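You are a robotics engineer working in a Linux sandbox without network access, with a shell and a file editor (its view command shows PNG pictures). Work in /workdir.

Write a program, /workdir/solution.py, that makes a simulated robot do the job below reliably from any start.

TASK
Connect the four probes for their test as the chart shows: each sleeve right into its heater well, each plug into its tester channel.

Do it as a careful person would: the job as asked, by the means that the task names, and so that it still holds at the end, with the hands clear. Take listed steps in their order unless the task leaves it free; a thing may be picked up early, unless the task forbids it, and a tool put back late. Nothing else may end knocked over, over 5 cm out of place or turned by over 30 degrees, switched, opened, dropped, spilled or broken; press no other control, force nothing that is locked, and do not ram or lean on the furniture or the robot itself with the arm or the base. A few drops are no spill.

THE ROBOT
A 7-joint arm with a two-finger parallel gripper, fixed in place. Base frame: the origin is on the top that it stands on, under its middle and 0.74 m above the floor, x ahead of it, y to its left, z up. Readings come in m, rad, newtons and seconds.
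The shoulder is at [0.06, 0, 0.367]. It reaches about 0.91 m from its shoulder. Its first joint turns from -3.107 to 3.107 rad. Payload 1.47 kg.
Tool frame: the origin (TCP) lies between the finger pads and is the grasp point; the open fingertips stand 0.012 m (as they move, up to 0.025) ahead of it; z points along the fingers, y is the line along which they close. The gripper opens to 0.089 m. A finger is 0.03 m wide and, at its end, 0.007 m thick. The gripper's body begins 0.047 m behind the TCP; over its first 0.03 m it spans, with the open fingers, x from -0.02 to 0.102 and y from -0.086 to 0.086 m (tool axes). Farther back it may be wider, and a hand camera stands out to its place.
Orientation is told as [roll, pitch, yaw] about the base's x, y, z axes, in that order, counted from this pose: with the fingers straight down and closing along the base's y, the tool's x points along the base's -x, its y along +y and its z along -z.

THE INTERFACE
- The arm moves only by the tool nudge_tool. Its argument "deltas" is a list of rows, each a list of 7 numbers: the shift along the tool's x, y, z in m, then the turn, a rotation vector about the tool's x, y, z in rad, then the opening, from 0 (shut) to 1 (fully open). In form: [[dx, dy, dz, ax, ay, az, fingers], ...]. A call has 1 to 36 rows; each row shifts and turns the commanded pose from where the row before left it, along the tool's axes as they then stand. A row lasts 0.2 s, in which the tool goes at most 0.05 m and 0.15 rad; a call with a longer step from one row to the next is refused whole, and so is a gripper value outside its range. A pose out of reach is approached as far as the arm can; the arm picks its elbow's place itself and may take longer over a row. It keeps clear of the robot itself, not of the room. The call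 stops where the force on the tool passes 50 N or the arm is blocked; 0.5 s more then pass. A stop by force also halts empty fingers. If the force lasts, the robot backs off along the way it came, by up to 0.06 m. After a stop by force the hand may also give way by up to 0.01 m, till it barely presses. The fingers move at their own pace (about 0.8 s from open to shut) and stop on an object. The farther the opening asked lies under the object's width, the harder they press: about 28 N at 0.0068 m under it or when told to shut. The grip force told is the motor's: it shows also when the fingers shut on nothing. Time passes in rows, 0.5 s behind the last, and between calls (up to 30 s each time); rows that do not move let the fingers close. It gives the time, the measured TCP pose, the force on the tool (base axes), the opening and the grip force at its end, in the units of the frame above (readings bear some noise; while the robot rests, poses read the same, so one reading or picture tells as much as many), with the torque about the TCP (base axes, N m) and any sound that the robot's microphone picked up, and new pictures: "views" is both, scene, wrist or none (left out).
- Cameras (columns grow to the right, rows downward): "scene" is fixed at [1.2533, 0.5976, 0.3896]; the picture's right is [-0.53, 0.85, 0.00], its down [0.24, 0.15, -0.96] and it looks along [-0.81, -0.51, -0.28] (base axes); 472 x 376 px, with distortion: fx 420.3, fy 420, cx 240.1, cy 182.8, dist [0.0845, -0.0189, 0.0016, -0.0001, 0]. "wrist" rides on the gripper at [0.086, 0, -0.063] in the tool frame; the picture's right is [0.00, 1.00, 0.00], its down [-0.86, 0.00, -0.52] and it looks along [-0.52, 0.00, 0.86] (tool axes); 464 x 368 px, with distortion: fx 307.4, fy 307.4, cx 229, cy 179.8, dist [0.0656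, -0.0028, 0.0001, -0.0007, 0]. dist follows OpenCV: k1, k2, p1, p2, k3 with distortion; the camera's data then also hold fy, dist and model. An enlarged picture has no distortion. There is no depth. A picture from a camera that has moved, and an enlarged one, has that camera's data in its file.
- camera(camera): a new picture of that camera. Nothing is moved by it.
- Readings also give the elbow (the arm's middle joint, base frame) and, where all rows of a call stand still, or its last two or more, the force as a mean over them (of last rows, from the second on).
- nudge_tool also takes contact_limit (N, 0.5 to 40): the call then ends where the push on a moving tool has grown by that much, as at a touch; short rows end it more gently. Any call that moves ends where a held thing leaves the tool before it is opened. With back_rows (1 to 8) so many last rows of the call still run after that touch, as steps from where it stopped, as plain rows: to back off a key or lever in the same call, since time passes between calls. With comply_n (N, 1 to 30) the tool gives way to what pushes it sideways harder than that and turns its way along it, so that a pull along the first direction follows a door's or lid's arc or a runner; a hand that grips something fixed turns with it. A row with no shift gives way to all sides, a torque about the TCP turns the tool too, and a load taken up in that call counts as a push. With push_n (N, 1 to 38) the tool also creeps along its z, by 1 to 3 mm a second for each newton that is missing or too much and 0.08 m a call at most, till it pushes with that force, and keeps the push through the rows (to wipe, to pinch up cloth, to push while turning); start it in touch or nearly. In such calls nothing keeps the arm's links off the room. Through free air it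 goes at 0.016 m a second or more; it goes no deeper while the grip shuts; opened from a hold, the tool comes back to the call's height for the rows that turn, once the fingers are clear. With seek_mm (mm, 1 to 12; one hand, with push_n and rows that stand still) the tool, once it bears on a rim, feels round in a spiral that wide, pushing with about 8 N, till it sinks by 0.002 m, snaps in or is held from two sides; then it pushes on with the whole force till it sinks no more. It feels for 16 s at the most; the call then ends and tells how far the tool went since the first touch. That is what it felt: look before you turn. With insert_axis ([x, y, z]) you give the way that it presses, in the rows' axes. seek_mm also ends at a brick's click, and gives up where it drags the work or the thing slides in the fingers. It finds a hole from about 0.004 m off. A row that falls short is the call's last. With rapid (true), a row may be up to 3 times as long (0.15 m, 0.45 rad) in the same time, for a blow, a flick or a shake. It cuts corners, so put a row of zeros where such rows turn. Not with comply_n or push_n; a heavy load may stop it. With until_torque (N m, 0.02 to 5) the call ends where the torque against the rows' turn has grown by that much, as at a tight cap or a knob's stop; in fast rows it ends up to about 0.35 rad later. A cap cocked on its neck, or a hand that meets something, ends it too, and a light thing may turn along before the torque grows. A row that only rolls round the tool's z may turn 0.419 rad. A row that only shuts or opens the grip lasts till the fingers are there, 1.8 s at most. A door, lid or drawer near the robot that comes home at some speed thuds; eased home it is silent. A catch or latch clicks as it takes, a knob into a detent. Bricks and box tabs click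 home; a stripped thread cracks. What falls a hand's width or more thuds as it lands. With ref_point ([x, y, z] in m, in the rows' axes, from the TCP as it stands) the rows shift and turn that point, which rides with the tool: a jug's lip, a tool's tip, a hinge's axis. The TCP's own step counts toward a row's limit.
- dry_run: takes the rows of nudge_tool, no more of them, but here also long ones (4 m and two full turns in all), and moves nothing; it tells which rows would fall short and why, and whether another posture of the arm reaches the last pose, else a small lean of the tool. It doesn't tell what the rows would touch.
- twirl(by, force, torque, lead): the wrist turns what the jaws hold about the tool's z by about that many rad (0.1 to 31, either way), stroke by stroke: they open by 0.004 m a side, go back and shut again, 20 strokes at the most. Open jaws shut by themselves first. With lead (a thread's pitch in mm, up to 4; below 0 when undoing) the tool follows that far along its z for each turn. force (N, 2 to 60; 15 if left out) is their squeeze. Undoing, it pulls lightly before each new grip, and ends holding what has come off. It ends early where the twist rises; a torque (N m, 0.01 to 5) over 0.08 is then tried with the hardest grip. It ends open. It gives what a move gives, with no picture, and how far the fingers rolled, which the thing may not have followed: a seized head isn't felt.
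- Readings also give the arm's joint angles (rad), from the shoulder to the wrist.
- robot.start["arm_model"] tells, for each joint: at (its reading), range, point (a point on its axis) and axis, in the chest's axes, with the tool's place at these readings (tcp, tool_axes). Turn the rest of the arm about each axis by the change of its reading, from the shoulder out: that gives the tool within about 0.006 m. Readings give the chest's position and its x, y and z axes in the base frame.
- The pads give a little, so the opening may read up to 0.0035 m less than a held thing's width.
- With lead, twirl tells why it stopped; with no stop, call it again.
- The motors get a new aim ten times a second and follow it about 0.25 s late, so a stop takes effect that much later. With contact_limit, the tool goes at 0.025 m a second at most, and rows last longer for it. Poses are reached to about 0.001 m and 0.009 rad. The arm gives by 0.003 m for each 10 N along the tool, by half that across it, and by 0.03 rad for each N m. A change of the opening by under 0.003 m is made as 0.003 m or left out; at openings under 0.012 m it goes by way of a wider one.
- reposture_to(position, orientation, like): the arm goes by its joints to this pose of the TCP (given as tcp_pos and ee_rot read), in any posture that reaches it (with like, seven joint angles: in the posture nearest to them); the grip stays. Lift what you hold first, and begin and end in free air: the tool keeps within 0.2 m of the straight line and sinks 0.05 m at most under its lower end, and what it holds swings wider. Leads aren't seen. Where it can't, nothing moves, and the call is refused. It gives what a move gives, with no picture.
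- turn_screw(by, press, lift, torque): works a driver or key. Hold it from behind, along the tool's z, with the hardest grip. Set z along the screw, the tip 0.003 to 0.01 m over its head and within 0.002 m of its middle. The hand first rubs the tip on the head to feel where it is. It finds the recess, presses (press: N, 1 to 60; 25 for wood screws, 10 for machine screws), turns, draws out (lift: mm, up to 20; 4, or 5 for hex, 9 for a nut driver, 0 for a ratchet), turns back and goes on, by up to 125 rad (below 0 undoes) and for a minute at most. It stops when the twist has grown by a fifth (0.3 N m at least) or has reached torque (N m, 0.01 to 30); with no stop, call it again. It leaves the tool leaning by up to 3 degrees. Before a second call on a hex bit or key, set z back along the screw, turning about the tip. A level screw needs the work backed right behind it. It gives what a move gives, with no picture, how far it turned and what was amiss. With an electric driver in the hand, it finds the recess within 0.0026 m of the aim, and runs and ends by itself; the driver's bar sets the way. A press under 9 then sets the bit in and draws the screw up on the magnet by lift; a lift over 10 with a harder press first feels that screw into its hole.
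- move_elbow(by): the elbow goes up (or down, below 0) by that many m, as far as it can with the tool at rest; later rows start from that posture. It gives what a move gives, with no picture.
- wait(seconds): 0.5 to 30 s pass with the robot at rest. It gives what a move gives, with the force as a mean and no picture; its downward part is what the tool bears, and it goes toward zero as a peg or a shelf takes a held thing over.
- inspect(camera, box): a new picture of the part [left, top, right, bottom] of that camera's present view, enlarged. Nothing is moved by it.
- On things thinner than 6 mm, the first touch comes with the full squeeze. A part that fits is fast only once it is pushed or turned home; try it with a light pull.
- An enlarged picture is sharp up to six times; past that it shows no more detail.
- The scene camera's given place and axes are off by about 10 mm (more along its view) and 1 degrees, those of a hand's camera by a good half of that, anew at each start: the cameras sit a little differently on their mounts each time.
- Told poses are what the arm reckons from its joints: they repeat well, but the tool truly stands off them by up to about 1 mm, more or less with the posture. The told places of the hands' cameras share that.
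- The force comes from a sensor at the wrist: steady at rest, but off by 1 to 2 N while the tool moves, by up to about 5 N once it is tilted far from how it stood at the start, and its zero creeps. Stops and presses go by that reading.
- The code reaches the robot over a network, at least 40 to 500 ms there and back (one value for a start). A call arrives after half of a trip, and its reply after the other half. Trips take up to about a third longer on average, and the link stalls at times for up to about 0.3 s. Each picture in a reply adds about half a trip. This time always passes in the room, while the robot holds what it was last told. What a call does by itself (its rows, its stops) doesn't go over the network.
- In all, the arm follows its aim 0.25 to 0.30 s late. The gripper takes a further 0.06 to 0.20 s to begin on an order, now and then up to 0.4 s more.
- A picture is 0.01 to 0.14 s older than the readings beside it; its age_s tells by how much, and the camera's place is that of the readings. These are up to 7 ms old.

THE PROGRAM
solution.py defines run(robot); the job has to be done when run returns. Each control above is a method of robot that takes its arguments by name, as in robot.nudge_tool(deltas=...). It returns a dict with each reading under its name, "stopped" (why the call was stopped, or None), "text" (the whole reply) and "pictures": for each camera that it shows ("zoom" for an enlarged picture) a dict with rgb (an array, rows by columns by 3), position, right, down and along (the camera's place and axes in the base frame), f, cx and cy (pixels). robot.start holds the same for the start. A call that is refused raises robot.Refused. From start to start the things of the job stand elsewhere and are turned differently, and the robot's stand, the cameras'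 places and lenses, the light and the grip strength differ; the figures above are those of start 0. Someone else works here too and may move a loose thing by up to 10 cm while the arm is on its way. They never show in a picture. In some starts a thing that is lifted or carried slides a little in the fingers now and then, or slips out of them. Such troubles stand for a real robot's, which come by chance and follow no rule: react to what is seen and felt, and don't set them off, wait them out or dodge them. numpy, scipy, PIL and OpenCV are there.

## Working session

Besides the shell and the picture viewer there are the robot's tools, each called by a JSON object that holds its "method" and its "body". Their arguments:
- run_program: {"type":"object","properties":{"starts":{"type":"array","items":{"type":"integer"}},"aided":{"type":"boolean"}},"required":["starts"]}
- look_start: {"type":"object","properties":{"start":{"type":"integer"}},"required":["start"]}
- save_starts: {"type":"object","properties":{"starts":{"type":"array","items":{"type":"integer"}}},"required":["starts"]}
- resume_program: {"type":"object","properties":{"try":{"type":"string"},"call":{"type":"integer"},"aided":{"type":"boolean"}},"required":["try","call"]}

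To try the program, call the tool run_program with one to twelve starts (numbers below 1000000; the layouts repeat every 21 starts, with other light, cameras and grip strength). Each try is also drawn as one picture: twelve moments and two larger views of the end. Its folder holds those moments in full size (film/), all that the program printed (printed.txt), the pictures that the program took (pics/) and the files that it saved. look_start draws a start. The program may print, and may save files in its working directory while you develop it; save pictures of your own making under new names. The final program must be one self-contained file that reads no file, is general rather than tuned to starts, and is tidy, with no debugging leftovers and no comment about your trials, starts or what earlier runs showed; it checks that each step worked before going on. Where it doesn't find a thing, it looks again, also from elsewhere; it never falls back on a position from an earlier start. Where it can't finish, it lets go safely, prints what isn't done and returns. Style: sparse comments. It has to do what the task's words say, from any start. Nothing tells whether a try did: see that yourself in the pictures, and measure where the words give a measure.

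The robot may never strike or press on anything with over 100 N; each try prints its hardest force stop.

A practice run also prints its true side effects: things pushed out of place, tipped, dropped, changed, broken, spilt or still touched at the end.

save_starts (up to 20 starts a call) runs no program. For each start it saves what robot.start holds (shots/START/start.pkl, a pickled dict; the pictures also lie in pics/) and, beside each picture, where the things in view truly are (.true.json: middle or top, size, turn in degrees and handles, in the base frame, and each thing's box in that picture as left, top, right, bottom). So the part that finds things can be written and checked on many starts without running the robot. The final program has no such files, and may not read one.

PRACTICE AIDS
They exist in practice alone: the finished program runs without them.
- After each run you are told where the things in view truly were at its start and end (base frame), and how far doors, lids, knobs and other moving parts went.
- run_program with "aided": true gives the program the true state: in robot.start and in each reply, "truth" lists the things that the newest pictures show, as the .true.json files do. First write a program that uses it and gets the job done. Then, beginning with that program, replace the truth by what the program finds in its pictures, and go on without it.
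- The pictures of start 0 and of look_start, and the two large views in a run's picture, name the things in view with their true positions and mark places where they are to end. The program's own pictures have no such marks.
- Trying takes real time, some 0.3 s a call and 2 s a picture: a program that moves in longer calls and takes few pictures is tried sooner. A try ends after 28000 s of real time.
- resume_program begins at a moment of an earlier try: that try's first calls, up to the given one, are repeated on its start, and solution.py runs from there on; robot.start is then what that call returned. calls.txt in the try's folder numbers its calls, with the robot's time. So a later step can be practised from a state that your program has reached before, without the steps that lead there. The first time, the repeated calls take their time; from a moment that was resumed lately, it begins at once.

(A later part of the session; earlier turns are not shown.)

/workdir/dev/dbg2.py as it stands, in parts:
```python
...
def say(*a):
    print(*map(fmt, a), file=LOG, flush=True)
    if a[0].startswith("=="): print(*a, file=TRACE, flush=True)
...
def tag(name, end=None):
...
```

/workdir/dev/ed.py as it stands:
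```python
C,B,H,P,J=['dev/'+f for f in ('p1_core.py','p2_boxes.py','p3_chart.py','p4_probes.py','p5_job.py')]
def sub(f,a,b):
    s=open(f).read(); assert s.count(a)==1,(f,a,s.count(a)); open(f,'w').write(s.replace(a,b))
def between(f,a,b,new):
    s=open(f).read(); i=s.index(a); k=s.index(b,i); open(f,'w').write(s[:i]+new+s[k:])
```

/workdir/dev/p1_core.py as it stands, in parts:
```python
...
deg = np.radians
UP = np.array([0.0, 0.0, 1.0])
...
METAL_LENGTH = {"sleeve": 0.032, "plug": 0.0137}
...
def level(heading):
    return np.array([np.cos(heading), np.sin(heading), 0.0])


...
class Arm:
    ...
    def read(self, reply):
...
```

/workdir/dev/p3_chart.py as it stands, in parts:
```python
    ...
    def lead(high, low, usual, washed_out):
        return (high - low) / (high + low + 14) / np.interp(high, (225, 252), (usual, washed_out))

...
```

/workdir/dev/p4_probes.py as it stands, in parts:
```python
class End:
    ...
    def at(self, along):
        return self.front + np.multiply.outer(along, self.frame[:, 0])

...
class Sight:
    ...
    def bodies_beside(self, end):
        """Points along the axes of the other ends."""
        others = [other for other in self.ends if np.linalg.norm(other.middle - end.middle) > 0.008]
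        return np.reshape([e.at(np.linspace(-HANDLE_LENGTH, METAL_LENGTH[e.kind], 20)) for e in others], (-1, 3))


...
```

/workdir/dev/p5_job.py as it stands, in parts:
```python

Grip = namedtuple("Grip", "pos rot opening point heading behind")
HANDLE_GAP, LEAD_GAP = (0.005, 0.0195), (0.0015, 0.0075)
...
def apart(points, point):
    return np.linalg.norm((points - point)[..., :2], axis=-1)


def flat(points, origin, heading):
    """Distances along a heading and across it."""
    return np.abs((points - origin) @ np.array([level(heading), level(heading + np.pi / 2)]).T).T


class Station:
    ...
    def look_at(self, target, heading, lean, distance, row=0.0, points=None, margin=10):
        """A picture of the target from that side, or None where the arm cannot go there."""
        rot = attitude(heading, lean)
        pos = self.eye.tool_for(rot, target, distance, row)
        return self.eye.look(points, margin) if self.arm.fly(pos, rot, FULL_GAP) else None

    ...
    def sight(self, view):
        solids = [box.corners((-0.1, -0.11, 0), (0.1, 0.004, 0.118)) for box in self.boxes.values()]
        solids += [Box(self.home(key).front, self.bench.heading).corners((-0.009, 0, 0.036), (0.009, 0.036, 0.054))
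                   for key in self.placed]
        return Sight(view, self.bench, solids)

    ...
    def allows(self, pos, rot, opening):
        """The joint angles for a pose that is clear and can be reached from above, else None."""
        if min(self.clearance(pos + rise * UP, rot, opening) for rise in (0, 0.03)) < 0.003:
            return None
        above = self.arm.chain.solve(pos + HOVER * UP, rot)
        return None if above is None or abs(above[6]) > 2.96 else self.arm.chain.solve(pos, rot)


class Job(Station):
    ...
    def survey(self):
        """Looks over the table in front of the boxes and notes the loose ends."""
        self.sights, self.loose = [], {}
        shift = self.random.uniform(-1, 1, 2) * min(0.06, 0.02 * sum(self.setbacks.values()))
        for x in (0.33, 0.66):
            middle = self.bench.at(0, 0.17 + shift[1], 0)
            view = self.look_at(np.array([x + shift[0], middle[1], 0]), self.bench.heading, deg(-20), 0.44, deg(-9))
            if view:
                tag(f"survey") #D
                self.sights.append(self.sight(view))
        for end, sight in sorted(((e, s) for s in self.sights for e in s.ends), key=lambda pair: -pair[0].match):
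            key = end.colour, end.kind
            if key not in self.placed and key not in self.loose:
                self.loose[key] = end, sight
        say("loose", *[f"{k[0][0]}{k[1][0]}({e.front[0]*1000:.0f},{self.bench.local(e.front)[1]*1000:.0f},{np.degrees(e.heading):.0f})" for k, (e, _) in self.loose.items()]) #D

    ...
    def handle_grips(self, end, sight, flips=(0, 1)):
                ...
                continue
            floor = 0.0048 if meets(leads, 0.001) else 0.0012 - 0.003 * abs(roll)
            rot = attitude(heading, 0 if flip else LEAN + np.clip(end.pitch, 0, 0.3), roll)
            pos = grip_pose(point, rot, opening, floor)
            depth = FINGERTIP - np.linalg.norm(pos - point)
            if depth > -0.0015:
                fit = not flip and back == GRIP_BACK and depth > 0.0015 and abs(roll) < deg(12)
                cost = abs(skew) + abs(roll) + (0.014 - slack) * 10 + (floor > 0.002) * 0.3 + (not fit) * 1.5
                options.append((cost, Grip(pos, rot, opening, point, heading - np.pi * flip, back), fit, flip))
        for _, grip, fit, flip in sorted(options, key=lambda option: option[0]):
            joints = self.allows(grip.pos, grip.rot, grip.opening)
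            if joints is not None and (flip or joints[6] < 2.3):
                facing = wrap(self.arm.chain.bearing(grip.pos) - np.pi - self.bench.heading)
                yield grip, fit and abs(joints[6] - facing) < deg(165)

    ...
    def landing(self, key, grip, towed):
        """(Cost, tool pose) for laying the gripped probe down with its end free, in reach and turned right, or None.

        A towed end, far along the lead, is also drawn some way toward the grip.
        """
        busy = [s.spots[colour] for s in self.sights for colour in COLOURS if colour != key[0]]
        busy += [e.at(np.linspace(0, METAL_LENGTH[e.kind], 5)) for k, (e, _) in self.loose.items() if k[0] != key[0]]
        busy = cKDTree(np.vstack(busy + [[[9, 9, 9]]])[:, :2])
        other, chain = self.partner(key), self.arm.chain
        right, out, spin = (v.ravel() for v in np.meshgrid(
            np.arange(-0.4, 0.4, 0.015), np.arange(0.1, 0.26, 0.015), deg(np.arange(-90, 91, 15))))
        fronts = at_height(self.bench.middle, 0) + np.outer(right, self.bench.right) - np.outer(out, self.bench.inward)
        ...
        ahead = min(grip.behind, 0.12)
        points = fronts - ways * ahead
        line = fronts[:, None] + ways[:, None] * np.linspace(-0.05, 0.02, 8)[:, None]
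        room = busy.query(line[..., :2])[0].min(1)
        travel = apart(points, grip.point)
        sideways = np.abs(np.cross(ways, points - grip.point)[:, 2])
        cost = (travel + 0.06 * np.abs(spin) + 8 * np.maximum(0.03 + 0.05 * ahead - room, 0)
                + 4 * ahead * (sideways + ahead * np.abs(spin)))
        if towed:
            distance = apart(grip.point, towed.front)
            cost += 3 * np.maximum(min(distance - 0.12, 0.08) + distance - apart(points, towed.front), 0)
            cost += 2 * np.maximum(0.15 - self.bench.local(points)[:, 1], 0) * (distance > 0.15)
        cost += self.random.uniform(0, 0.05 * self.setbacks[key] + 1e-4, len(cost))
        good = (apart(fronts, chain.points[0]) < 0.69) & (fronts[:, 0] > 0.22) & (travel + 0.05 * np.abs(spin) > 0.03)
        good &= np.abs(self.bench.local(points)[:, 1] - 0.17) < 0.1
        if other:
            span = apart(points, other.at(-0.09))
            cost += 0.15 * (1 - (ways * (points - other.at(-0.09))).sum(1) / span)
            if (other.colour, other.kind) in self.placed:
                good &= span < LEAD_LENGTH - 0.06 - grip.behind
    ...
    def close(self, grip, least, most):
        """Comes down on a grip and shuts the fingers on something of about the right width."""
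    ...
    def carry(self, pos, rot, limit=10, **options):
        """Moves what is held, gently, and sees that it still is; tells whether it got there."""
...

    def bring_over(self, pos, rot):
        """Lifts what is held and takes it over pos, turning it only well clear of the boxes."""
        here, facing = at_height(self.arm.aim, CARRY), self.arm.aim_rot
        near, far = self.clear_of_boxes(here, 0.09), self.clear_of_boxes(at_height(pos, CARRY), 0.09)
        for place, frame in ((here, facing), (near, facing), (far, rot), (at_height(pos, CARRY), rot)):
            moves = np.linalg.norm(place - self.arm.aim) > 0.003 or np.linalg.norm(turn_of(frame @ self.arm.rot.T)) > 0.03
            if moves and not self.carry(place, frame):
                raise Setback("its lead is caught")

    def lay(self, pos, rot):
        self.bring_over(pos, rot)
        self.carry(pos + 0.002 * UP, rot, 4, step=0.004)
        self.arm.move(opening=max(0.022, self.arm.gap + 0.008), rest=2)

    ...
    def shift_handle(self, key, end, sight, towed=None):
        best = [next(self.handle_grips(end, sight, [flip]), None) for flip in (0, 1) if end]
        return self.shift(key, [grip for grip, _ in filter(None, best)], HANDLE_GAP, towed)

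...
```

```bash
cd /workdir; sed -n 341,680p dev/p5_job.py
```

```text
    def lay(self, pos, rot):
        self.bring_over(pos, rot)
        self.carry(pos + 0.002 * UP, rot, 4, step=0.004)
        self.arm.move(opening=max(0.022, self.arm.gap + 0.008), rest=2)

    def let_go(self):
        """Sets down what is held, opens and rises."""
        arm = self.arm
        if arm.opening == 0:
            if arm.gap > 0.0015:
                arm.move(self.clear_of_boxes(arm.aim, 0.08), contact_limit=10)
                arm.move(at_height(arm.aim, 0.028), contact_limit=4, step=0.004)
            arm.move(opening=max(0.022, arm.gap + 0.008), rest=2)
        arm.move(raised(arm.aim, CRUISE), step=0.02)

    def shift(self, key, grips, width, towed=None):
        """Lays a probe's end somewhere better in one of the grips; tells whether there was a place for it."""
        plans = [(*plan, grip) for grip in grips if (plan := self.landing(key, grip, towed))]
        if not plans:
            return False
        _, place, grip = min(plans, key=lambda plan: plan[0])
        say("  shift", place[0], np.degrees(heading_of(grip.rot)).round(), grip.behind, grip.rot[2, 1].round(2), grip.pos[2].round(4)) #D
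        self.hover(grip)
        self.close(grip, *width)
        self.lay(*place)
        return True

    def take(self, end, sight, grip):
        """Grips an end by its handle; gives it as it is held, with the picture that shows it so."""
        arm = self.arm
        self.hover(grip)
        near = self.eye.look(end.at(np.array([-0.05, 0.05])) + [[0, 0, -0.006], [0, 0, 0.04]], 12)
        end = lying_end(sight.view, near, end)
        if end.match < 0.3:
            raise Setback("it is no longer where it was")
        grip = next((g for g, fit in self.handle_grips(end, sight) if fit), None)
        if grip is None:
            raise Setback("it cannot be taken as it lies")
        self.close(grip, 0.011, HANDLE_GAP[1])
        ahead = np.array([GRIP_BACK - 0.045, GRIP_BACK + METAL_LENGTH[end.kind] + 0.04])
        view = self.eye.look(grip.point + np.outer(ahead, level(grip.heading)), 3)
        held = gripped_end(near, view, end, arm)
        tag("grip", held); say("  grip", (held.middle - end.middle) @ held.frame * 1000, np.degrees(held.pitch).round(1), round(held.match, 2)) #D
        return held, view

    def poise(self, key, axis, tip):
        """Tool axes that point the held end at its hole; axis and tip are in the tool's axes."""
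        home, lean = self.home(key), np.arctan2(axis[2], -axis[0])
        for extra, roll in itertools.product(deg([0, 2, 4]), deg([0, 8, -8, 16, -16])):
            rot = attitude(home.heading, lean + extra, roll)
            pos = home.tip - rot @ tip
            ways = (0.01 * level(self.arm.chain.bearing(pos)), CARRY * UP / 2 - 0.07 * home.frame[:, 0])
            if self.clearance(pos, rot, 0.014, key) > 0.0008 and all(self.arm.chain.solve(pos + way, rot) is not None for way in ways):
                return rot
        raise Setback("it cannot go into its hole as it is held")

    def present(self, key, held, view):
        """Brings a held end before its hole; gives the tool's axes, the tip in these axes, and the hole."""
        arm, home = self.arm, self.home(key)
        axis, tip = arm.rot.T @ held.frame[:, 0], arm.rot.T @ (held.tip - arm.pos)
        for attempt in range(4):
            rot = self.poise(key, axis, tip)
            pos = home.at(-0.016) - 0.004 * UP - rot @ tip
            if attempt == 0:
                self.bring_over(pos, rot)
            if not self.carry(pos, rot, 8, rest=1):
                raise Setback("the way to the hole is barred")
            expected = held.carried(view.pose, self.eye.foresee(arm.pos, arm.rot).pose)
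            view = self.eye.look(np.array([expected.at(-0.045), home.front + 0.012 * UP]), 3)
            held = held_end(view, expected, arm.gap)
            tag("poise", held); say("  poise", (held.tip - expected.tip) @ expected.frame * 1000, np.degrees(held.pitch).round(1), arm.gap, arm.wrench[0]) #D
            axis, tip = arm.rot.T @ held.frame[:, 0], arm.rot.T @ (held.tip - arm.pos)
            if held.match < 0.2 or abs(held.pitch) > 0.5 or (held.middle - arm.pos) @ arm.rot[:, 2] > FINGERTIP:
                raise Setback("it has slid too far in the fingers")
            if abs(held.pitch - expected.pitch) < 0.05 and np.linalg.norm(held.tip - expected.tip) < 0.003:
                return self.poise(key, axis, tip), tip, hole_seen(view, home)
        raise Setback("it keeps sliding in the fingers")

    def feed(self, key, rot, tip, hole, unloaded):
        """Pushes a held end on in short steps, yielding sideways so that it does not bind; gives how deep it got."""
        arm, inward, snaps = self.arm, self.home(key).frame[:, 0], self.arm.snaps
        for _ in range(60):
            force, torque = arm.wrench - unloaded
            push, depth = -force @ inward, (arm.pos + arm.rot @ tip - hole) @ inward
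            missing = METAL_LENGTH[key[1]] - depth
            lever = arm.rot @ tip - inward * depth / 2
            moment = torque - np.cross(lever, force)
            moment -= np.clip(moment, -0.06, 0.06)
            trace(f"{depth*1000:.1f}:{push:.0f}", (arm.pos + arm.rot @ tip - hole) * 1000, force, torque - np.cross(lever, force), turn_of(arm.rot @ rot.T) * 1000, arm.snaps - snaps, arm.gap, arm.stopped) #D
            enough = 8 if depth < 0.004 else 4 if arm.snaps > snaps else 28 if missing > 0.001 else 22
            if push > enough or missing < -0.005 or arm.gap < 0.008 or arm.stopped:
                break
            rot = turn(np.clip(0.08 * moment, -0.015, 0.015)) @ rot
            step = 0.002 if depth < 0.004 else 0.003 if push > 3 else 0.004
            arm.give(step * inward + 0.0002 * (force + push * inward), turn_of(rot @ arm.rot.T) / 2, lever)
        say("  feed", (arm.pos + arm.rot @ tip - hole)[[0, 2]] * 1000, "snap" if arm.snaps > snaps else "NOSNAP", arm.stopped or "") #D
        for _ in range(8):
            force = arm.wrench[0] - unloaded[0]
            if np.linalg.norm(force) < 2.5:
                break
            arm.give(0.0003 * force + 0.0002 * (force @ inward) * inward)
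        return depth

    def insert(self, key, rot, tip, hole):
        """Puts a held end into its hole, feeling for it where it does not enter at once."""
        arm, inward = self.arm, self.home(key).frame[:, 0]
        for attempt, lower in enumerate((0, 0, 0.002, -0.002)):
            self.carry(hole - 0.003 * inward - lower * UP - rot @ tip, rot, 15, step=0.005, rest=1)
            self.carry(hole - 0.002 * inward - lower * UP - rot @ tip, rot, 15, rest=1)
            unloaded = arm.wrench
            if attempt:
                self.carry(arm.aim, rot, None, push_n=9, seek_mm=4, insert_axis=(rot.T @ inward).tolist(), rest=2)
                say("  seek", (arm.pos + arm.rot @ tip - hole) * 1000, arm.stopped and arm.stopped[:70]) #D
                arm.give(-0.001 * inward)
            if self.feed(key, rot, tip, hole, unloaded) > 0.005:
                return
            self.eye.look(np.array([arm.pos + arm.rot @ tip - 0.08 * inward, hole + 0.012 * UP]), 3); tag("jam") #D
            self.carry(arm.aim - 0.008 * inward, arm.aim_rot, 20)
        raise Setback("it would not go into its hole")

    def release(self):
        self.arm.move(opening=self.arm.gap + 0.008, rest=2)
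        self.arm.move(self.arm.aim - 0.003 * self.bench.inward)

    def connect(self, key, end, sight):
        grip, fit = next(self.handle_grips(end, sight), (None, False)) if end else (None, False)
        if not fit or not self.due(key):
            return False
        held, view = self.take(end, sight, grip)
        source = self.arm.pos, self.arm.rot
        try:
            self.insert(key, *self.present(key, held, view))
        except Setback:
            if self.arm.gap > 0.008:
                self.lay(*source)
            raise
        self.placed.add(key)
        self.release()
        return True

    def press_home(self, key):
        """Grips an end that stands out of its hole and pushes it on."""
        arm, end, home = self.arm, self.proud[key], self.home(key)
        rot = self.poise(key, *(attitude(0, LEAN).T @ v for v in (
            level(0), level(0) * (METAL_LENGTH[key[1]] + GRIP_BACK) + attitude(0, LEAN)[:, 2] * GRIP_REACH)))
        point = end.at(-GRIP_BACK)
        grip = Grip(point - rot[:, 2] * GRIP_REACH, rot, 0.026, point, home.heading, GRIP_BACK)
        self.hover(grip)
        unloaded = arm.wrench
        self.close(grip, 0.011, HANDLE_GAP[1])
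        self.feed(key, rot, arm.rot.T @ (end.tip - arm.pos), home.front, unloaded)
        self.release()

    def check(self, kind):
        """Looks which ends stick in a box, and which of them are not right in."""
        box, keys = self.boxes[kind], [key for key in self.wiring if key[1] == kind]
        row = box.corners((-0.07, 0, HOLE_Z - 0.01), (0.07, 0.07, HOLE_Z + 0.01))
        found = {}
        for aside, lean in ((0, 8), (-25, 0), (25, 15), (-50, 10)):
            view = self.look_at(box.at(0, 0.02, HOLE_Z), box.heading + deg(aside), deg(lean), 0.22, 0.0, row, 6)
            for key in keys:
                if view and key not in found:
                    found.update({key: end for end in [end_in_hole(view, self.home(key))] if end})
            if view and all(key in found for key in keys if key in self.placed):
                break
        self.placed = self.placed - set(keys) | set(found)
        self.proud = {key: end for key, end in {**self.proud, **found}.items()
                      if key in self.placed and self.boxes[key[1]].local(end.front)[1] > 0.002}

    def close_look(self, key):
        """An end as seen from above and that sight, if it lies in reach."""
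        end = self.loose.get(key, [None])[0]
        sight = end and apart(end.middle, self.arm.chain.points[0]) < 0.76 and self.look_down(end.middle)
        if not sight:
            return None, None
        near = [e for e in sight.ends if e.colour == key[0] and apart(e.middle, end.middle) < 0.06]
        if not near:
            if self.setbacks[key] % 2 == 0:
                raise Setback("it is no longer where it was")
            return self.loose[key]
        end = min(near, key=lambda e: e.kind != key[1])
        if end.kind != key[1] and self.partner(key):
            end = fit_end([sight.view], End(*key, end.front, end.frame), LYING)
        grip, fit = next(self.handle_grips(end, sight), (None, False)); say("  above", key, end.kind, end.front[:2] * 1000, round(np.degrees(end.heading)), round(end.match, 2), grip and (grip.pos[2].round(4), round(grip.opening, 3), grip.behind, np.degrees(wrap(grip.heading - end.heading)).round(), grip.rot[2, 1].round(2)), fit) #D
        return end, sight

    def due(self, key):
        """A probe's sleeve goes in before its plug, unless that keeps failing."""
        sleeve = key[0], "sleeve"
        return key == sleeve or sleeve in self.placed or self.setbacks[sleeve] > 8

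    def shift_handle(self, key, end, sight, towed=None):
        best = [next(self.handle_grips(end, sight, [flip]), None) for flip in (0, 1) if end]
        return self.shift(key, [grip for grip, _ in filter(None, best)], HANDLE_GAP, towed)

    def shift_lead(self, key, *_):
        grip = min(filter(None, (self.lead_grip(key, s) for s in self.sights)), key=lambda g: g.behind, default=None)
        sight = grip and self.look_down(grip.point)
        grip = sight and self.lead_grip(key, sight, grip.point)
        if not grip:
            return False
        say("  lead", grip.point, np.degrees(grip.heading).round(), grip.behind.round(3)) #D
        try:
            return self.shift(key, [grip], LEAD_GAP, self.loose.get(key, [None])[0])
        except Setback:
            self.missed.append(grip.point)
            raise

    def tow(self, key, *_):
        """Draws an end nearer by the probe's other end."""
        end, sight = self.close_look((key[0], other_kind(key[1])))
        return bool(end) and self.shift_handle((key[0], end.kind), end, sight, self.loose.get(key, [None])[0])

    def strokes(self, end, sight):
        """Yields (position, axes, way) for fingertips set behind a handle or on it, the best first."""
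        bodies, options = sight.bodies_beside(end), []
        busy = np.vstack([spots for colour, spots in sight.spots.items() if colour != end.colour] + [[[9, 9, 9]]])
        for heading, back, lean, flip in itertools.product(
                self.bench.heading + deg(np.arange(0, 360, 30)), (0.027, 0.012, 0.007, 0.002, -0.003, -0.008, -0.012),
                deg([4, 8]), (0, 1)):
            way, rot = -level(heading), attitude(heading + np.pi * flip, 0 if flip else lean)
            tip = at_height(end.middle - back * way, 0 if back > 0.02 else 2 * HANDLE_HALF)
            goal, askew = end.middle + 0.03 * way, abs(np.cos(heading - end.heading))
            along, across = flat(bodies, tip, heading)
            out = self.bench.local(goal)[1]
            if askew < 0.75 and out < 0.27 and not ((along < 0.021) & (across < 0.014)).any():
                along, across = flat(bodies, goal, heading)
                cost = (0.3 * askew - 10 * back + lean + 0.1 * flip + 20 * max(0.1 - out, 0)
                        + 10 * max(0.025 - apart(busy, goal).min(), 0) + ((along < 0.03) & (across < 0.025)).any())
                options.append((cost, tip - FINGERTIP * rot[:, 2], rot, way))
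        for _, pos, rot, way in sorted(options, key=lambda option: option[0]):
            if all(self.allows(place, rot, 0) is not None for place in (pos, pos + STROKE * way)):
                yield pos, rot, way

    def stroke(self, key, end, sight):
        """Draws or pushes a handle aside with the shut fingertips, where there is no room to grip it."""
        pos, rot, way = next(self.strokes(end, sight), [None] * 3) if end else [None] * 3
        if pos is None:
            return False
        arm = self.arm
        self.hover(Grip(pos, rot, 0, *[None] * 3))
        arm.move(pos + 0.02 * UP, contact_limit=6, step=0.005, rest=1)
        unloaded = arm.wrench[0]
        if not arm.stopped:
            arm.move(pos + 0.002 * UP, contact_limit=3, step=0.002, rest=1)
        say("  stroke", (pos + FINGERTIP * rot[:, 2] - end.middle) * 1000, way, "touch", (arm.pos - pos) * 1000) #D
        if arm.pos[2] - pos[2] > 0.016:
            raise Setback("something is in the fingers' way")
        for _ in range(50):
            force, gone = arm.wrench[0] - unloaded, arm.pos - pos
            trace(f"{gone @ way * 1000:.0f},{gone[2] * 1000:.0f}:{force[2]:.0f}", gone * 1000, force) #D
            if gone @ way > STROKE - 0.002 or gone[2] < -0.005 or np.linalg.norm(force) > 15:
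                break
            arm.give(0.002 * way * (force[2] > 1.5) + np.clip(0.0002 * (force[2] - 3.5), -0.001, 0.001) * UP)
            if arm.stopped:
                break
        say("  stroked", (arm.pos - pos) * 1000, arm.wrench[0], arm.stopped) #D
        arm.move(arm.aim + 0.02 * UP, step=0.01)
        return True

    def advance(self, key):
        """Connects an end or else lays it better, by the first means that fits and has not been used too often."""
        end, sight = self.close_look(key)
        key = (key[0], end.kind) if end else key
        hemmed = end and self.bench.local(end.middle)[1] < HEMMED
        ranks = {self.connect: 0, self.shift_handle: 1.5, self.shift_lead: 3.2, self.tow: 4.1,
                 self.stroke: 1.6 if hemmed else 4.7}
        for means in sorted(ranks, key=lambda m: ranks[m] + self.used[key, m]):
            self.used[key, means] += 1
            if means(key, end, sight):
                self.stuck.clear()
                return
            self.used[key, means] -= 1
        self.stuck.add(key)
        raise Setback("no part of the probe can be gripped")

    def urgency(self, key):
        """Lower for the ends to take first: those close to the boxes, which connected leads would hang over."""
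        begun = any(k[0] == key[0] for k in self.placed)
        cost = 0.15 * self.setbacks[key] - 0.35 * begun - 0.2 * (key == self.last) + 1.5 * (key in self.stuck)
        if key not in self.loose:
            return cost + 0.6 + 2 * (not self.due(key))
        right, out, _ = self.bench.local(self.loose[key][0].middle)
        ready = next(self.handle_grips(*self.loose[key]), (None, False))[1] and self.due(key)
        if out < HEMMED and (abs(right) < 0.25 or self.due(key)) and not ready:
            return cost - 1.0 + out
        nearest = min(self.bench.local(end.middle)[1] for k, (end, _) in self.loose.items() if k[0] == key[0])
        return cost + nearest + 0.04 * (not ready) + 2 * (not self.due(key))

    def step(self):
        """Brings one end nearer to being connected, and looks at the box afterward."""
        proud = [key for key in self.proud if self.setbacks[key] < 4 or len(self.placed) == len(self.wiring)]
        if not proud:
            self.survey()
        key = proud[0] if proud else min((key for key in self.wiring if key not in self.placed), key=self.urgency)
        say(f"== {self.arm.reply['time']:.0f}s", *key, self.setbacks[key], "PROUD" if proud else "", "call", CALLS[0]) #D
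        before, failed = set(self.placed), False
        try:
            self.press_home(key) if proud else self.advance(key)
        except Setback as setback:
            say("  SETBACK", setback) #D
            failed = True
        self.let_go()
        for kind in KINDS:
            if kind == key[1] and (failed or proud) or any(k[1] == kind for k in self.placed - before):
                self.check(kind)
        self.setbacks[key] += failed or key == self.last and key in self.undone()
        self.last = key

    def undone(self):
        return [key for key in itertools.product(COLOURS, KINDS) if key not in self.placed or key in self.proud]

    def work(self):
        self.set_up()
        for _ in range(70):
            self.step()
            if not self.undone():
                for kind in KINDS:
                    self.check(kind)
                if not self.undone():
                    return
        raise Setback("too many steps went wrong")


def run(robot):
    job = Job(robot)
    try:
        job.work()
        outcome = "All four probes are connected as the chart shows."
    except (Setback, robot.Refused) as reason:
        outcome = f"Not done ({reason}). Not connected: {', '.join(' '.join(key) for key in job.undone())}."
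    job.let_go()
    job.arm.move(raised(job.arm.aim, 0.25))
    print(outcome)
```

```bash
cd /workdir; cat dev/p4_probes.py; cat dev/dbg2.py
```

```text
class End:
    """One end of a probe: the middle of its handle's front face, and axes whose x runs along the metal."""

    def __init__(self, colour, kind, front, frame):
        self.colour, self.kind, self.front, self.frame = colour, kind, front, frame
        self.match = self.score = 0.0

    @property
    def heading(self):
        return np.arctan2(self.frame[1, 0], self.frame[0, 0])

    @property
    def pitch(self):
        return np.arcsin(self.frame[2, 0])

    @property
    def middle(self):
        return self.at(-HANDLE_LENGTH / 2)

    @property
    def tip(self):
        return self.at(METAL_LENGTH[self.kind])

    def at(self, along):
        return self.front + np.multiply.outer(along, self.frame[:, 0])

    def nudged(self, change):
        """Shifted along its own axes by change[:3] and turned about its handle's middle by change[3:]."""
        frame = self.frame @ turn(change[3:])
        front = self.middle + self.frame @ change[:3] + frame[:, 0] * HANDLE_LENGTH / 2
        return End(self.colour, self.kind, front, frame)

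    def carried(self, before, after):
        """As it stands when what holds it has gone from one (position, axes) to another."""
        spin = after[1] @ before[1].T
        return End(self.colour, self.kind, after[0] + spin @ (self.front - before[0]), spin @ self.frame)


def probe_parts(kind):
    """Points that span the handle, its strain relief and the metal, each a convex body."""
    def rings(*sections):
        angles = np.linspace(0, 2 * np.pi, 24, endpoint=False)
        return np.array([[x, r * np.cos(a), r * np.sin(a)] for x, r in sections for a in angles])

    half = np.array([HANDLE_LENGTH / 2, HANDLE_HALF, HANDLE_HALF])
    corners = [(half - CHAMFER * (1 - face)) * sign for face in np.eye(3) for sign in itertools.product((-1, 1), repeat=3)]
    length, radius = METAL_LENGTH[kind], METAL_RADIUS[kind]
    return (np.array(corners) - [HANDLE_LENGTH / 2, 0, 0],
            rings((-HANDLE_LENGTH, 0.0039), (-HANDLE_LENGTH - RELIEF, 0.0027)),
            rings((0, radius), (length - 0.0007, radius), (length, radius - 0.0007)))


PARTS = {kind: probe_parts(kind) for kind in KINDS}
LYING = (0.003, 0.003, 0, 0, 0, 0.12)
STOPS = 60


def silhouette(view, end, roll=0.0):
    """Points on an end's outline in its own axes, their outward normals in the picture, and their parts."""
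    hulls, points, normals, parts = [], [], [], []
    for part in PARTS[end.kind]:
        part = part @ turn([roll, 0, 0])
        pixels = view.project(end.front + part @ end.frame.T).astype(np.float32)
        order = cv2.convexHull(pixels, returnPoints=False)[:, 0]
        hulls.append((part[np.r_[order, order[0]]], pixels[np.r_[order, order[0]]]))
    spacing = 0.001 * view.scale(end.front)
    for i, (corners, pixels) in enumerate(hulls):
        way = np.r_[0, np.cumsum(np.linalg.norm(np.diff(pixels, axis=0), axis=1))]
        stops = np.linspace(0, way[-1], max(8, int(way[-1] / spacing)), endpoint=False)
        both = np.array([np.interp(stops, way, column) for column in np.hstack([corners, pixels]).T]).T
        tangent = np.roll(both[:, 3:], -1, 0) - np.roll(both[:, 3:], 1, 0)
        cover = hulls[0 if i else 1][1]
        for point, (dx, dy) in zip(both, tangent):
            free = cv2.pointPolygonTest(cover, tuple(point[3:]), True) < -0.5 * spacing
            if free and (i != 1 or point[0] > 0.0005 - HANDLE_LENGTH - RELIEF) and view.inside(point[3:], 1):
                points.append(point[:3])
                normals.append(unit(np.array([dy, -dx])))
                parts.append(i)
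    return np.reshape(points, (-1, 3)), np.reshape(normals, (-1, 2)), np.array(parts)


def edge_profiles(view, end, reach, blur, gap):
    """For each outline point: the edges along its normal, how a nudge moves it there, its weight, whether it is coloured."""
    points, normals, parts = silhouette(view, end, np.pi / 4 * (gap >= EDGEWISE))
    if gap:
        free = (parts != 0) | (np.abs(normals[:, 0]) < 0.85)
        points, normals, parts = points[free], normals[free], parts[free]
    if len(points) == 0:
        return np.zeros((0, 2 * STOPS + 1)), np.zeros((0, 6)), np.zeros(0), np.zeros(0, bool)
    scale, pixels = view.scale(end.front), view.project(end.front + points @ end.frame.T)
    step = reach * scale / STOPS
    rgb = lookup(view.rgb, pixels[:, None] + np.arange(-STOPS, STOPS + 1)[:, None] * step * normals[:, None])
    width = max(0.6, 0.00014 * scale) / step
    edge = np.linalg.norm(ndimage.gaussian_filter1d(np.log(rgb + 14.0), width, axis=1, order=1), axis=2) * width
    edge /= ndimage.maximum_filter1d(edge, int(3 * width) * 2 + 1, axis=1) + 0.04
    tint = ndimage.gaussian_filter1d(np.clip(tints(rgb)[..., COLOURS.index(end.colour)], 0, 2), width, axis=1)
    inner, outer = (ndimage.shift(tint, (0, side * int(2 * width + 1)), order=0, mode="nearest") for side in (1, -1))
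    edge *= np.where(parts[:, None] < 2, np.clip(inner, 0, 1) * np.clip(0.35 + inner - outer, 0, 1),
                     np.clip(1.5 - inner, 0, 1))
    if blur:
        edge = ndimage.gaussian_filter1d(edge, blur * scale / step, axis=1) * np.hypot(1, blur * scale / step / width)
    moved = [end.nudged(change) for change in np.eye(6) * 1e-4]
    motion = np.array([((view.project(e.front + points @ e.frame.T) - pixels) * normals).sum(1) for e in moved]).T
    lengthwise = unit(view.project(end.tip) - view.project(end.front))
    return edge, motion / 1e-4 / step, 1 + 2 * np.abs(normals @ lengthwise), parts < 2


def fit_end(views, end, spread, gap=0.0):
    """Fits an end to the edges in the views.

    spread is how far off it may be, in the terms of End.nudged; gap is that of the fingers if they hold it.
    """
    random, spread, total = np.random.default_rng(0), np.array(spread, float), np.zeros(6)
    for share, reach, blur in ((1.0, 0.008, 0.0006), (0.4, 0.004, 0.0002), (0.15, 0.003, 0.0)):
        found = [edge_profiles(view, end, reach, blur, gap) for view in views]
        edge, motion, weight, coloured = (np.concatenate(column) for column in zip(*found))
        if coloured.sum() < 10:
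            return end.nudged(np.zeros(6))

        def strength(changes):
            stops = np.clip(np.rint(changes @ motion.T).astype(int) + STOPS, 0, 2 * STOPS)
            return edge[np.arange(len(edge)), stops]

        mean, scatter = np.zeros(6), np.diag(spread * share) ** 2
        for _ in range(10):
            changes = random.multivariate_normal(mean, scatter, 500)
            cost = 0.012 * np.log1p(((total + changes) / (spread + 1e-9)) ** 2).sum(1)
            best = changes[np.argsort(cost - strength(changes) @ weight / weight.sum())[:40]]
            mean, scatter = best.mean(0), 1.5 * np.cov(best.T) + np.diag(spread * 0.01) ** 2
        end, total = end.nudged(mean), total + mean
    end.match, end.score = strength(mean)[coloured].mean(), strength(mean) @ weight / weight.sum()
    return end


def cover(view, colour, fronts, frames):
    """How well the patch of that colour agrees with a handle at each of the places."""
    inside = [[x, y, 0] for x in np.arange(-0.027, 0, 0.006) for y in (-0.004, 0.004)]
    inside += [[x, 0, 0] for x in (-0.033, -0.036, -0.039, -0.042)]
    outside = [[x, y, 0] for x in (-0.034, -0.02, -0.006) for y in (-0.013, 0.013)] + [[0.009, 0, 0.003]] * 3
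    points = fronts[:, None] + np.einsum("nij,kj->nki", frames, np.array(inside + outside))
    shown = view.sample(points, np.clip(tints(view.rgb, 1.2)[..., COLOURS.index(colour)] - 0.5, 0, 1))
    return shown[:, :len(inside)].mean(1) - 0.7 * shown[:, len(inside):].mean(1)


def kind_of(view, end):
    """A sleeve's metal goes on where a plug's pin has ended: whiter than the table, or darker where that glares."""
    x, y = np.meshgrid(np.arange(0.018, 0.0301, 0.001), np.array([-9, -7, -3, -2, -1, 0, 1, 2, 3, 7, 9]) / 1000)
    rgb = view.sample(end.at(x) + y[..., None] * end.frame[:, 1])
    plain, shade = tints(rgb, 0.1).max(2) < 0.6, np.log(rgb + 10.0)
    core, whole, flank = (shade[plain & part] for part in (np.abs(y) < 0.0025, np.abs(y) < 0.004, np.abs(y) > 0.004))
    if min(len(core), len(flank)) < 5:
        return "plug"
    red, _, blue = np.median(core, 0) - np.median(flank, 0)
    gleam = np.percentile(core.mean(1), 85) - np.median(flank.mean(1))
    shadow = np.median(flank.mean(1)) - np.percentile(whole.mean(1), 15)
    glare = np.interp(np.median(flank[:, 1]), np.log([235, 260]), (0, 1))
    return "sleeve" if (blue - red + min(gleam, 0.2) / 2 + glare * max(shadow, 0)) / 0.15 > 0.85 else "plug"


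def end_at(view, colour, middle):
    """The end whose handle lies about there."""
    places = list(itertools.product(deg(np.arange(0, 360, 10)), np.arange(0.009, 0.0211, 0.003)))
    frames = np.array([turn(heading * UP) for heading, _ in places])
    fronts = np.array([middle + level(heading) * ahead for heading, ahead in places])
    score = cover(view, colour, fronts, frames)
    opposite = frames[:, :, 0] @ frames[score.argmax(), :, 0] < 0
    ends = [fit_end([view], End(colour, "plug", fronts[i], frames[i]), LYING)
            for i in (score.argmax(), np.where(opposite, score, -9).argmax())]
    end = max(ends, key=lambda e: e.match + cover(view, colour, e.front[None], e.frame[None])[0])
    return end if kind_of(view, end) == "plug" else fit_end([view], End(colour, "sleeve", end.front, end.frame), LYING)


def lying_end(above, near, end):
    """An end where two pictures show it; one that is found about flat on the table is taken to be so."""
    ray = (above.pos - end.middle) / (above.pos - end.middle)[2]
    fronts = end.front + np.outer(np.arange(-0.002, 0.045, 0.001), ray)
    score = cover(near, end.colour, fronts, np.array([end.frame] * len(fronts)))
    end = End(end.colour, end.kind, fronts[score > score.max() - 0.05].mean(0), end.frame)
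    end = fit_end([above, near], end, (0.003, 0.003, 0.003, 0, 0.1, 0.05))
    tag("near", end); say("  near", end.front * 1000, np.degrees([end.heading, end.pitch]), round(end.match, 2), score.max().round(2)) #D
    if abs(end.pitch) < 0.11:
        height = end.middle[2] if end.middle[2] > HANDLE_HALF + 0.0027 else HANDLE_HALF
        end.front, end.frame = near.on_plane(near.project(end.front), height * UP), turn(end.heading * UP)
    return fit_end([near], end, (0.001, 0.001, 0, 0, 0, 0.02))


def gripped_end(near, view, end, arm):
    """An end seen from near, as it sits in the fingers that have shut on it; the two pictures settle its height."""
    lowest, options = HANDLE_HALF if arm.gap < EDGEWISE else arm.gap / 2, []
    heights = end.middle[2] + np.array([-0.003, -0.0015, 0, 0.0015, 0.003])
    for height, pitch in [(lowest, 0)] + [(z, end.pitch) for z in heights if z > HANDLE_HALF + 0.001]:
        middle = near.on_plane(near.project(end.middle), height * UP)
        middle = middle - arm.rot[:, 1] * ((middle - arm.pos) @ arm.rot[:, 1])
        frame = turn(heading_of(arm.rot) * UP) @ turn([0, -pitch, 0])
        guess = End(end.colour, end.kind, middle + frame[:, 0] * HANDLE_LENGTH / 2, frame)
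        fit = fit_end([view], guess, (0.001, 0.001, 0, 0, 0, 0), arm.gap)
        doubt = 60 * abs((fit.middle - middle) @ frame[:, 0]) + 20 * abs(height - end.middle[2]) + 0.04 * bool(options)
        options.append((fit.score - doubt, fit if np.linalg.norm(fit.middle - middle) < 0.0025 else guess))
    return max(options, key=lambda option: option[0])[1]


def held_end(view, expected, gap):
    """How an end sits in the fingers. One picture tells little along its rays, so a shift along them is doubted."""
    guesses = [expected.nudged(np.array([0, 0, z, 0, tilt, 0])) for z in (0, -0.005) for tilt in deg(range(-24, 25, 4))]
    fits = [fit_end([view], guess, (0.001, 0.0004, 0.002, 0, 0.025, 0), gap) for guess in guesses]
    end = max(fits, key=lambda e: e.score - 0.1 * abs(e.pitch - expected.pitch) - 5 * np.linalg.norm(e.middle - expected.middle))
    ray, change = unit(end.middle - view.pos), end.middle - expected.middle
    bound = np.linalg.norm(np.cross(change, ray)) + 0.0005
    say("  raw", change @ expected.frame * 1000, np.degrees(end.pitch - expected.pitch).round(1), end.match.round(2), end.score.round(2)) #D
    end.front = end.front - ray * (change @ ray - np.clip(change @ ray, -bound, bound))
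    return end


def hole_seen(view, home):
    """The middle of a hole as the picture shows it, looked for close to where it is expected."""
    radius = 0.0043 if home.kind == "sleeve" else 0.0023
    plane = np.array([home.frame[:, 1], UP])
    angles = np.linspace(0, 2 * np.pi, 24, endpoint=False)
    ring = np.stack([np.cos(angles), np.sin(angles)], 1) @ plane
    places = home.front + np.array(list(itertools.product(np.arange(-0.002, 0.0021, 0.0001), repeat=2))) @ plane
    grey = cv2.GaussianBlur(np.log(view.rgb.mean(2, dtype=np.float32) + 10), (0, 0), 1)
    inner, outer = (view.sample(places[:, None] + ring * (radius + side), grey) for side in (-0.0003, 0.0003))
    contrast = np.clip(outer - inner, -0.3, 0.3).mean(1)
    say("  hole", (places[contrast.argmax()] - home.front) * 1000, contrast.max().round(2)) #D
    return places[contrast.argmax()] if contrast.max() > 0.15 else home.front


def end_in_hole(view, home):
    """The end as it sticks in its hole, or None if it is not there."""
    guesses = [home.nudged(np.array([-out, 0, 0, 0, 0, 0])) for out in np.arange(0, METAL_LENGTH[home.kind], 0.005)]
    score = cover(view, home.colour, np.array([e.front for e in guesses]), np.array([home.frame] * len(guesses)))
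    if score.max() < 0.3:
        return None
    fits = [fit_end([view], guesses[i], (0.003, 0.001, 0.0003, 0, 0.02, 0.02)) for i in {0, score.argmax()}]
    end = max(fits, key=lambda e: e.match)
    tag("seat", end); say("  seat", home.colour, home.kind, (end.front - home.front) @ home.frame * 1000, round(end.match, 2), score.max().round(2)) #D
    return end if end.match > 0.35 and np.abs((end.front - home.front) @ home.frame[:, 1:]).max() < 0.004 else None


class Sight:
    """The loose ends that a picture shows, and by colour the points of the table that probes cover."""

    def __init__(self, view, bench, solids):
        self.view, self.ends, self.spots, self.leads = view, [], {}, {}
        ground = view.on_plane(np.dstack(np.meshgrid(range(view.width), range(view.height))), HANDLE_HALF * UP)
        local, scale = bench.local(ground), view.scale(ground)
        shown = (np.abs(local[..., 0]) < BENCH_HALF) & (local[..., 1] > -0.17) & (local[..., 1] < BENCH_DEPTH)
        shown = (shown & (scale > 0)).astype(np.uint8)
        for corners in solids:
            if (view.scale(corners) > 0).all():
                cv2.fillConvexPoly(shown, cv2.convexHull(view.project(corners).astype(np.int32)), 0)
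        masks = (tints(view.rgb) > 1) & (shown[..., None] > 0)
        size = int(0.003 * np.median(scale)) * 2 + 3
        disc = cv2.getStructuringElement(cv2.MORPH_ELLIPSE, (size, size))
        for colour, mask in zip(COLOURS, np.moveaxis(masks, -1, 0)):
            bridged = cv2.morphologyEx(mask.astype(np.uint8), cv2.MORPH_CLOSE, disc) & (
                cv2.dilate((masks.any(2) & ~mask).astype(np.uint8), np.ones((5, 5))) | mask)
            half = cv2.distanceTransform(bridged, cv2.DIST_L2, 5) / np.abs(scale)
            self.spots[colour] = thinned(ground[mask])
            self.leads[colour] = thinned(ground[mask & (ndimage.maximum_filter(half, 2 * size) < 0.004)])
            labels, count = ndimage.label(half > 0.0045)
            for patch in (labels == i + 1 for i in range(count)):
                points = ground[patch]
                if 1e-5 < (scale[patch] ** -2).sum() < 7e-4 and np.ptp(points, axis=0).max() < 0.06:
                    self.ends.append(end_at(view, colour, points.mean(0)))
        self.ends = sorted((end for end in self.ends if end.match > 0.33
                            and view.inside(view.project(end.at(np.array([-0.036, 0.028]))), 1).all()),
                           key=lambda end: -end.match)

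    def bodies_beside(self, end):
        """Points along the axes of the other ends."""
        others = [other for other in self.ends if np.linalg.norm(other.middle - end.middle) > 0.008]
        return np.reshape([e.at(np.linspace(-HANDLE_LENGTH, METAL_LENGTH[e.kind], 20)) for e in others], (-1, 3))


def thinned(points):
    return points[np.unique(np.rint(points[:, :2] / 0.0015), axis=0, return_index=True)[1]]


import pickle, sys, time
np.set_printoptions(precision=3, suppress=True, linewidth=250, legacy="1.25")
LOG = open("log.txt", "w"); TRACE = open("trace.txt", "w"); PICS = []; TRUTH = [None]
def fmt(x):
    if isinstance(x, np.ndarray) and x.ndim == 1 and np.abs(x).max() > 0.9: return "[" + " ".join(f"{v:.1f}" for v in x) + "]"
    return x
def say(*a):
    print(*map(fmt, a), file=LOG, flush=True)
    if a[0].startswith("=="): print(*a, file=TRACE, flush=True)
def trace(short, *a):
    print(" " + short, end="", file=LOG); print(short, *map(fmt, a), file=TRACE, flush=True)
_look = Eye.look
def look(self, points=None, margin=10):
    v = _look(self, points, margin); arm = self.arm
    if not PICS or PICS[-1]["P"]["rgb"] is not v.rgb:
        PICS.append(dict(P=dict(rgb=v.rgb, position=v.told_pos, right=v.told_axes[0], down=v.told_axes[1], along=v.told_axes[2], f=v.focal[0], fy=v.focal[1], cx=v.middle[0], cy=v.middle[1], dist=v.dist), p=arm.pos, R=arm.rot, q=arm.joints, gap=arm.gap, mount=v.mount.copy(), t=arm.reply["time"], truth=TRUTH[0], placed=set(JOB[0].placed)))
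    return v
Eye.look = look
def tag(name, end=None):
    PICS[-1]["tag"] = name
    print(f" [{len(PICS)-1}]", end="", file=LOG)
    if end is not None:
        PICS[-1].setdefault("ends", []).append((end.colour, end.kind, end.front, end.frame))
        for t in (TRUTH[0] or []) if name != "seat" else []:
            if end.colour in t["name"] and end.kind in t["name"]:
                mid = end.at((METAL_LENGTH[end.kind] - HANDLE_LENGTH) / 2)
                print("<", fmt((np.array(t["centre"]) - mid) @ end.frame * 1000 + 1e-9), "tilt", t.get("tilt"), ">", end="", file=LOG)
_init = Job.__init__; JOB = []
def init(self, robot):
    _init(self, robot); JOB.append(self)
Job.__init__ = init
class Proxy:
    def __init__(self, robot): self.r = robot
    def __getattr__(self, n):
        f = getattr(self.r, n)
        if n not in ("camera", "inspect", "nudge_tool", "reposture_to"): return f
        def g(**k):
            out = f(**k); CALLS[0] += 1
            if n in ("camera", "inspect"): TRUTH[0] = out.get("truth")
            for l in out["text"].splitlines():
                if l.startswith("heard") and "snap" not in l: say("  HEARD", l)
            if out.get("stopped") and "as much as was asked" not in out["stopped"] and "seek_mm" not in k: say("  STOP", CALLS[0], out["stopped"][:150])
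            return out
        return g
CALLS = [0]
_run = run
def run(robot):
    t0 = time.time()
    try: _run(Proxy(robot))
    finally:
        j = JOB[0]; PICS[0]["boxes"] = {k: (b.middle, b.heading) for k, b in j.boxes.items()}; PICS[0]["wiring"] = j.wiring
        pickle.dump(PICS, open("log.pkl", "wb")); say("END", j.arm.reply["time"], len(PICS), "real", round(time.time() - t0), "cpu", round(time.process_time()), {k: v for k, v in j.setbacks.items() if v})
```

```bash
cd /workdir; cp -r dev /tmp/dev_bak_1215 2>/dev/null; mkdir -p dev/v18; cp dev/p[0-9]_*.py dev/v18/; python3 - <<'EOF'
exec(open('dev/ed.py').read())
sub(J,'else 4 if arm.snaps > snaps else 28','else 12 if arm.snaps > snaps else 28')
# survey with extra look at the outer edge
between(J,'        self.sights, self.loose = [], {}\n        shift = self.random','        say("loose"','''        self.sights = []
        shift = self.random.uniform(-1, 1, 2) * min(0.06, 0.02 * sum(self.setbacks.values()))
        for out in (0.17 + shift[1], 0.27):
            for x in (0.33, 0.66):
                middle = np.array([x + shift[0], self.bench.at(0, out, 0)[1], 0])
                view = self.look_at(middle, self.bench.heading, deg(-20), 0.44, deg(-9))
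                if view:
                    tag(f"survey") #D
                    self.sights.append(self.sight(view))
            seen = sorted(((end, sight) for sight in self.sights for end in sight.ends), key=lambda pair: pair[0].match)
            self.loose = {(end.colour, end.kind): (end, sight) for end, sight in seen
                          if (end.colour, end.kind) not in self.placed}
            if len(self.loose) + len(self.placed) == len(self.wiring):
                break
''')
# towed as a point
sub(J,'A towed end, far along the lead, is also drawn some way toward the grip.','An end at the point towed, far along the lead, is also drawn some way toward the grip.')
sub(J,'''        if towed:
            distance = apart(grip.point, towed.front)
            cost += 3 * np.maximum(min(distance - 0.12, 0.08) + distance - apart(points, towed.front), 0)
''','''        if towed is not None:
            distance = apart(grip.point, towed)
            cost += 3 * np.maximum(min(distance - 0.12, 0.08) + distance - apart(points, towed), 0)
''')
sub(J,'''        try:
            return self.shift(key, [grip], LEAD_GAP, self.loose.get(key, [None])[0])
''','''        towed = self.loose[key][0].front if key in self.loose else grip.point + 0.2 * level(grip.heading)
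        try:
            return self.shift(key, [grip], LEAD_GAP, towed)
''')
sub(J,'''        return bool(end) and self.shift_handle((key[0], end.kind), end, sight, self.loose.get(key, [None])[0])
''','''        if not end:
            return False
        towed = self.loose[key][0].front if key in self.loose else end.at(-0.2)
        return self.shift_handle((key[0], end.kind), end, sight, towed)
''')
# draw out from under a lead
sub(J,'Grip = namedtuple("Grip", "pos rot opening point heading behind")','''# behind: how far the gripped point is from the end's metal; covered: how much of the metal lies under another lead.
Grip = namedtuple("Grip", "pos rot opening point heading behind covered", defaults=(None, None, 0, 0))''')
sub(J,'''        bodies, options = sight.bodies_beside(end), []
        for skew, flip''','''        along, across = flat(others, end.tip, end.heading)
        crossing = (across < 0.003) & (apart(others, end.front) < METAL_LENGTH[end.kind]) & (along < METAL_LENGTH[end.kind] + 0.004)
        covered = along[crossing].max() if crossing.any() else 0
        bodies, options = sight.bodies_beside(end), []
        for skew, flip''')
sub(J,'heading - np.pi * flip, back), fit, flip))','heading - np.pi * flip, back, covered), fit, flip))')
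sub(J,'''    def bring_over(self, pos, rot):''','''    def uncover(self, grip):
        """Draws a gripped end back from under a lead, which would else be lifted with it."""
        pos = self.arm.aim + 0.001 * UP - (grip.covered + 0.012) * level(grip.heading)
        if grip.covered and self.allows(pos, grip.rot, self.arm.gap) is not None:
            say("  uncover", round(grip.covered, 3)) #D
            self.carry(pos, self.arm.aim_rot, 5)

    def bring_over(self, pos, rot):''')
sub(J,'''        self.close(grip, *width)
        self.lay(*place)''','''        self.close(grip, *width)
        self.uncover(grip)
        self.lay(*place)''')
sub(J,'''round(held.match, 2)) #D
        return held, view
''','''round(held.match, 2)) #D
        return grip, held, view
''')
EOF
grep -n "def present" -A8 dev/p5_job.py | head -20
```

```text
412:    def present(self, key, held, view):
413-        """Brings a held end before its hole; gives the tool's axes, the tip in these axes, and the hole."""
414-        arm, home = self.arm, self.home(key)
415-        axis, tip = arm.rot.T @ held.frame[:, 0], arm.rot.T @ (held.tip - arm.pos)
416-        for attempt in range(4):
417-            rot = self.poise(key, axis, tip)
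418-            pos = home.at(-0.016) - 0.004 * UP - rot @ tip
419-            if attempt == 0:
420-                self.bring_over(pos, rot)
```

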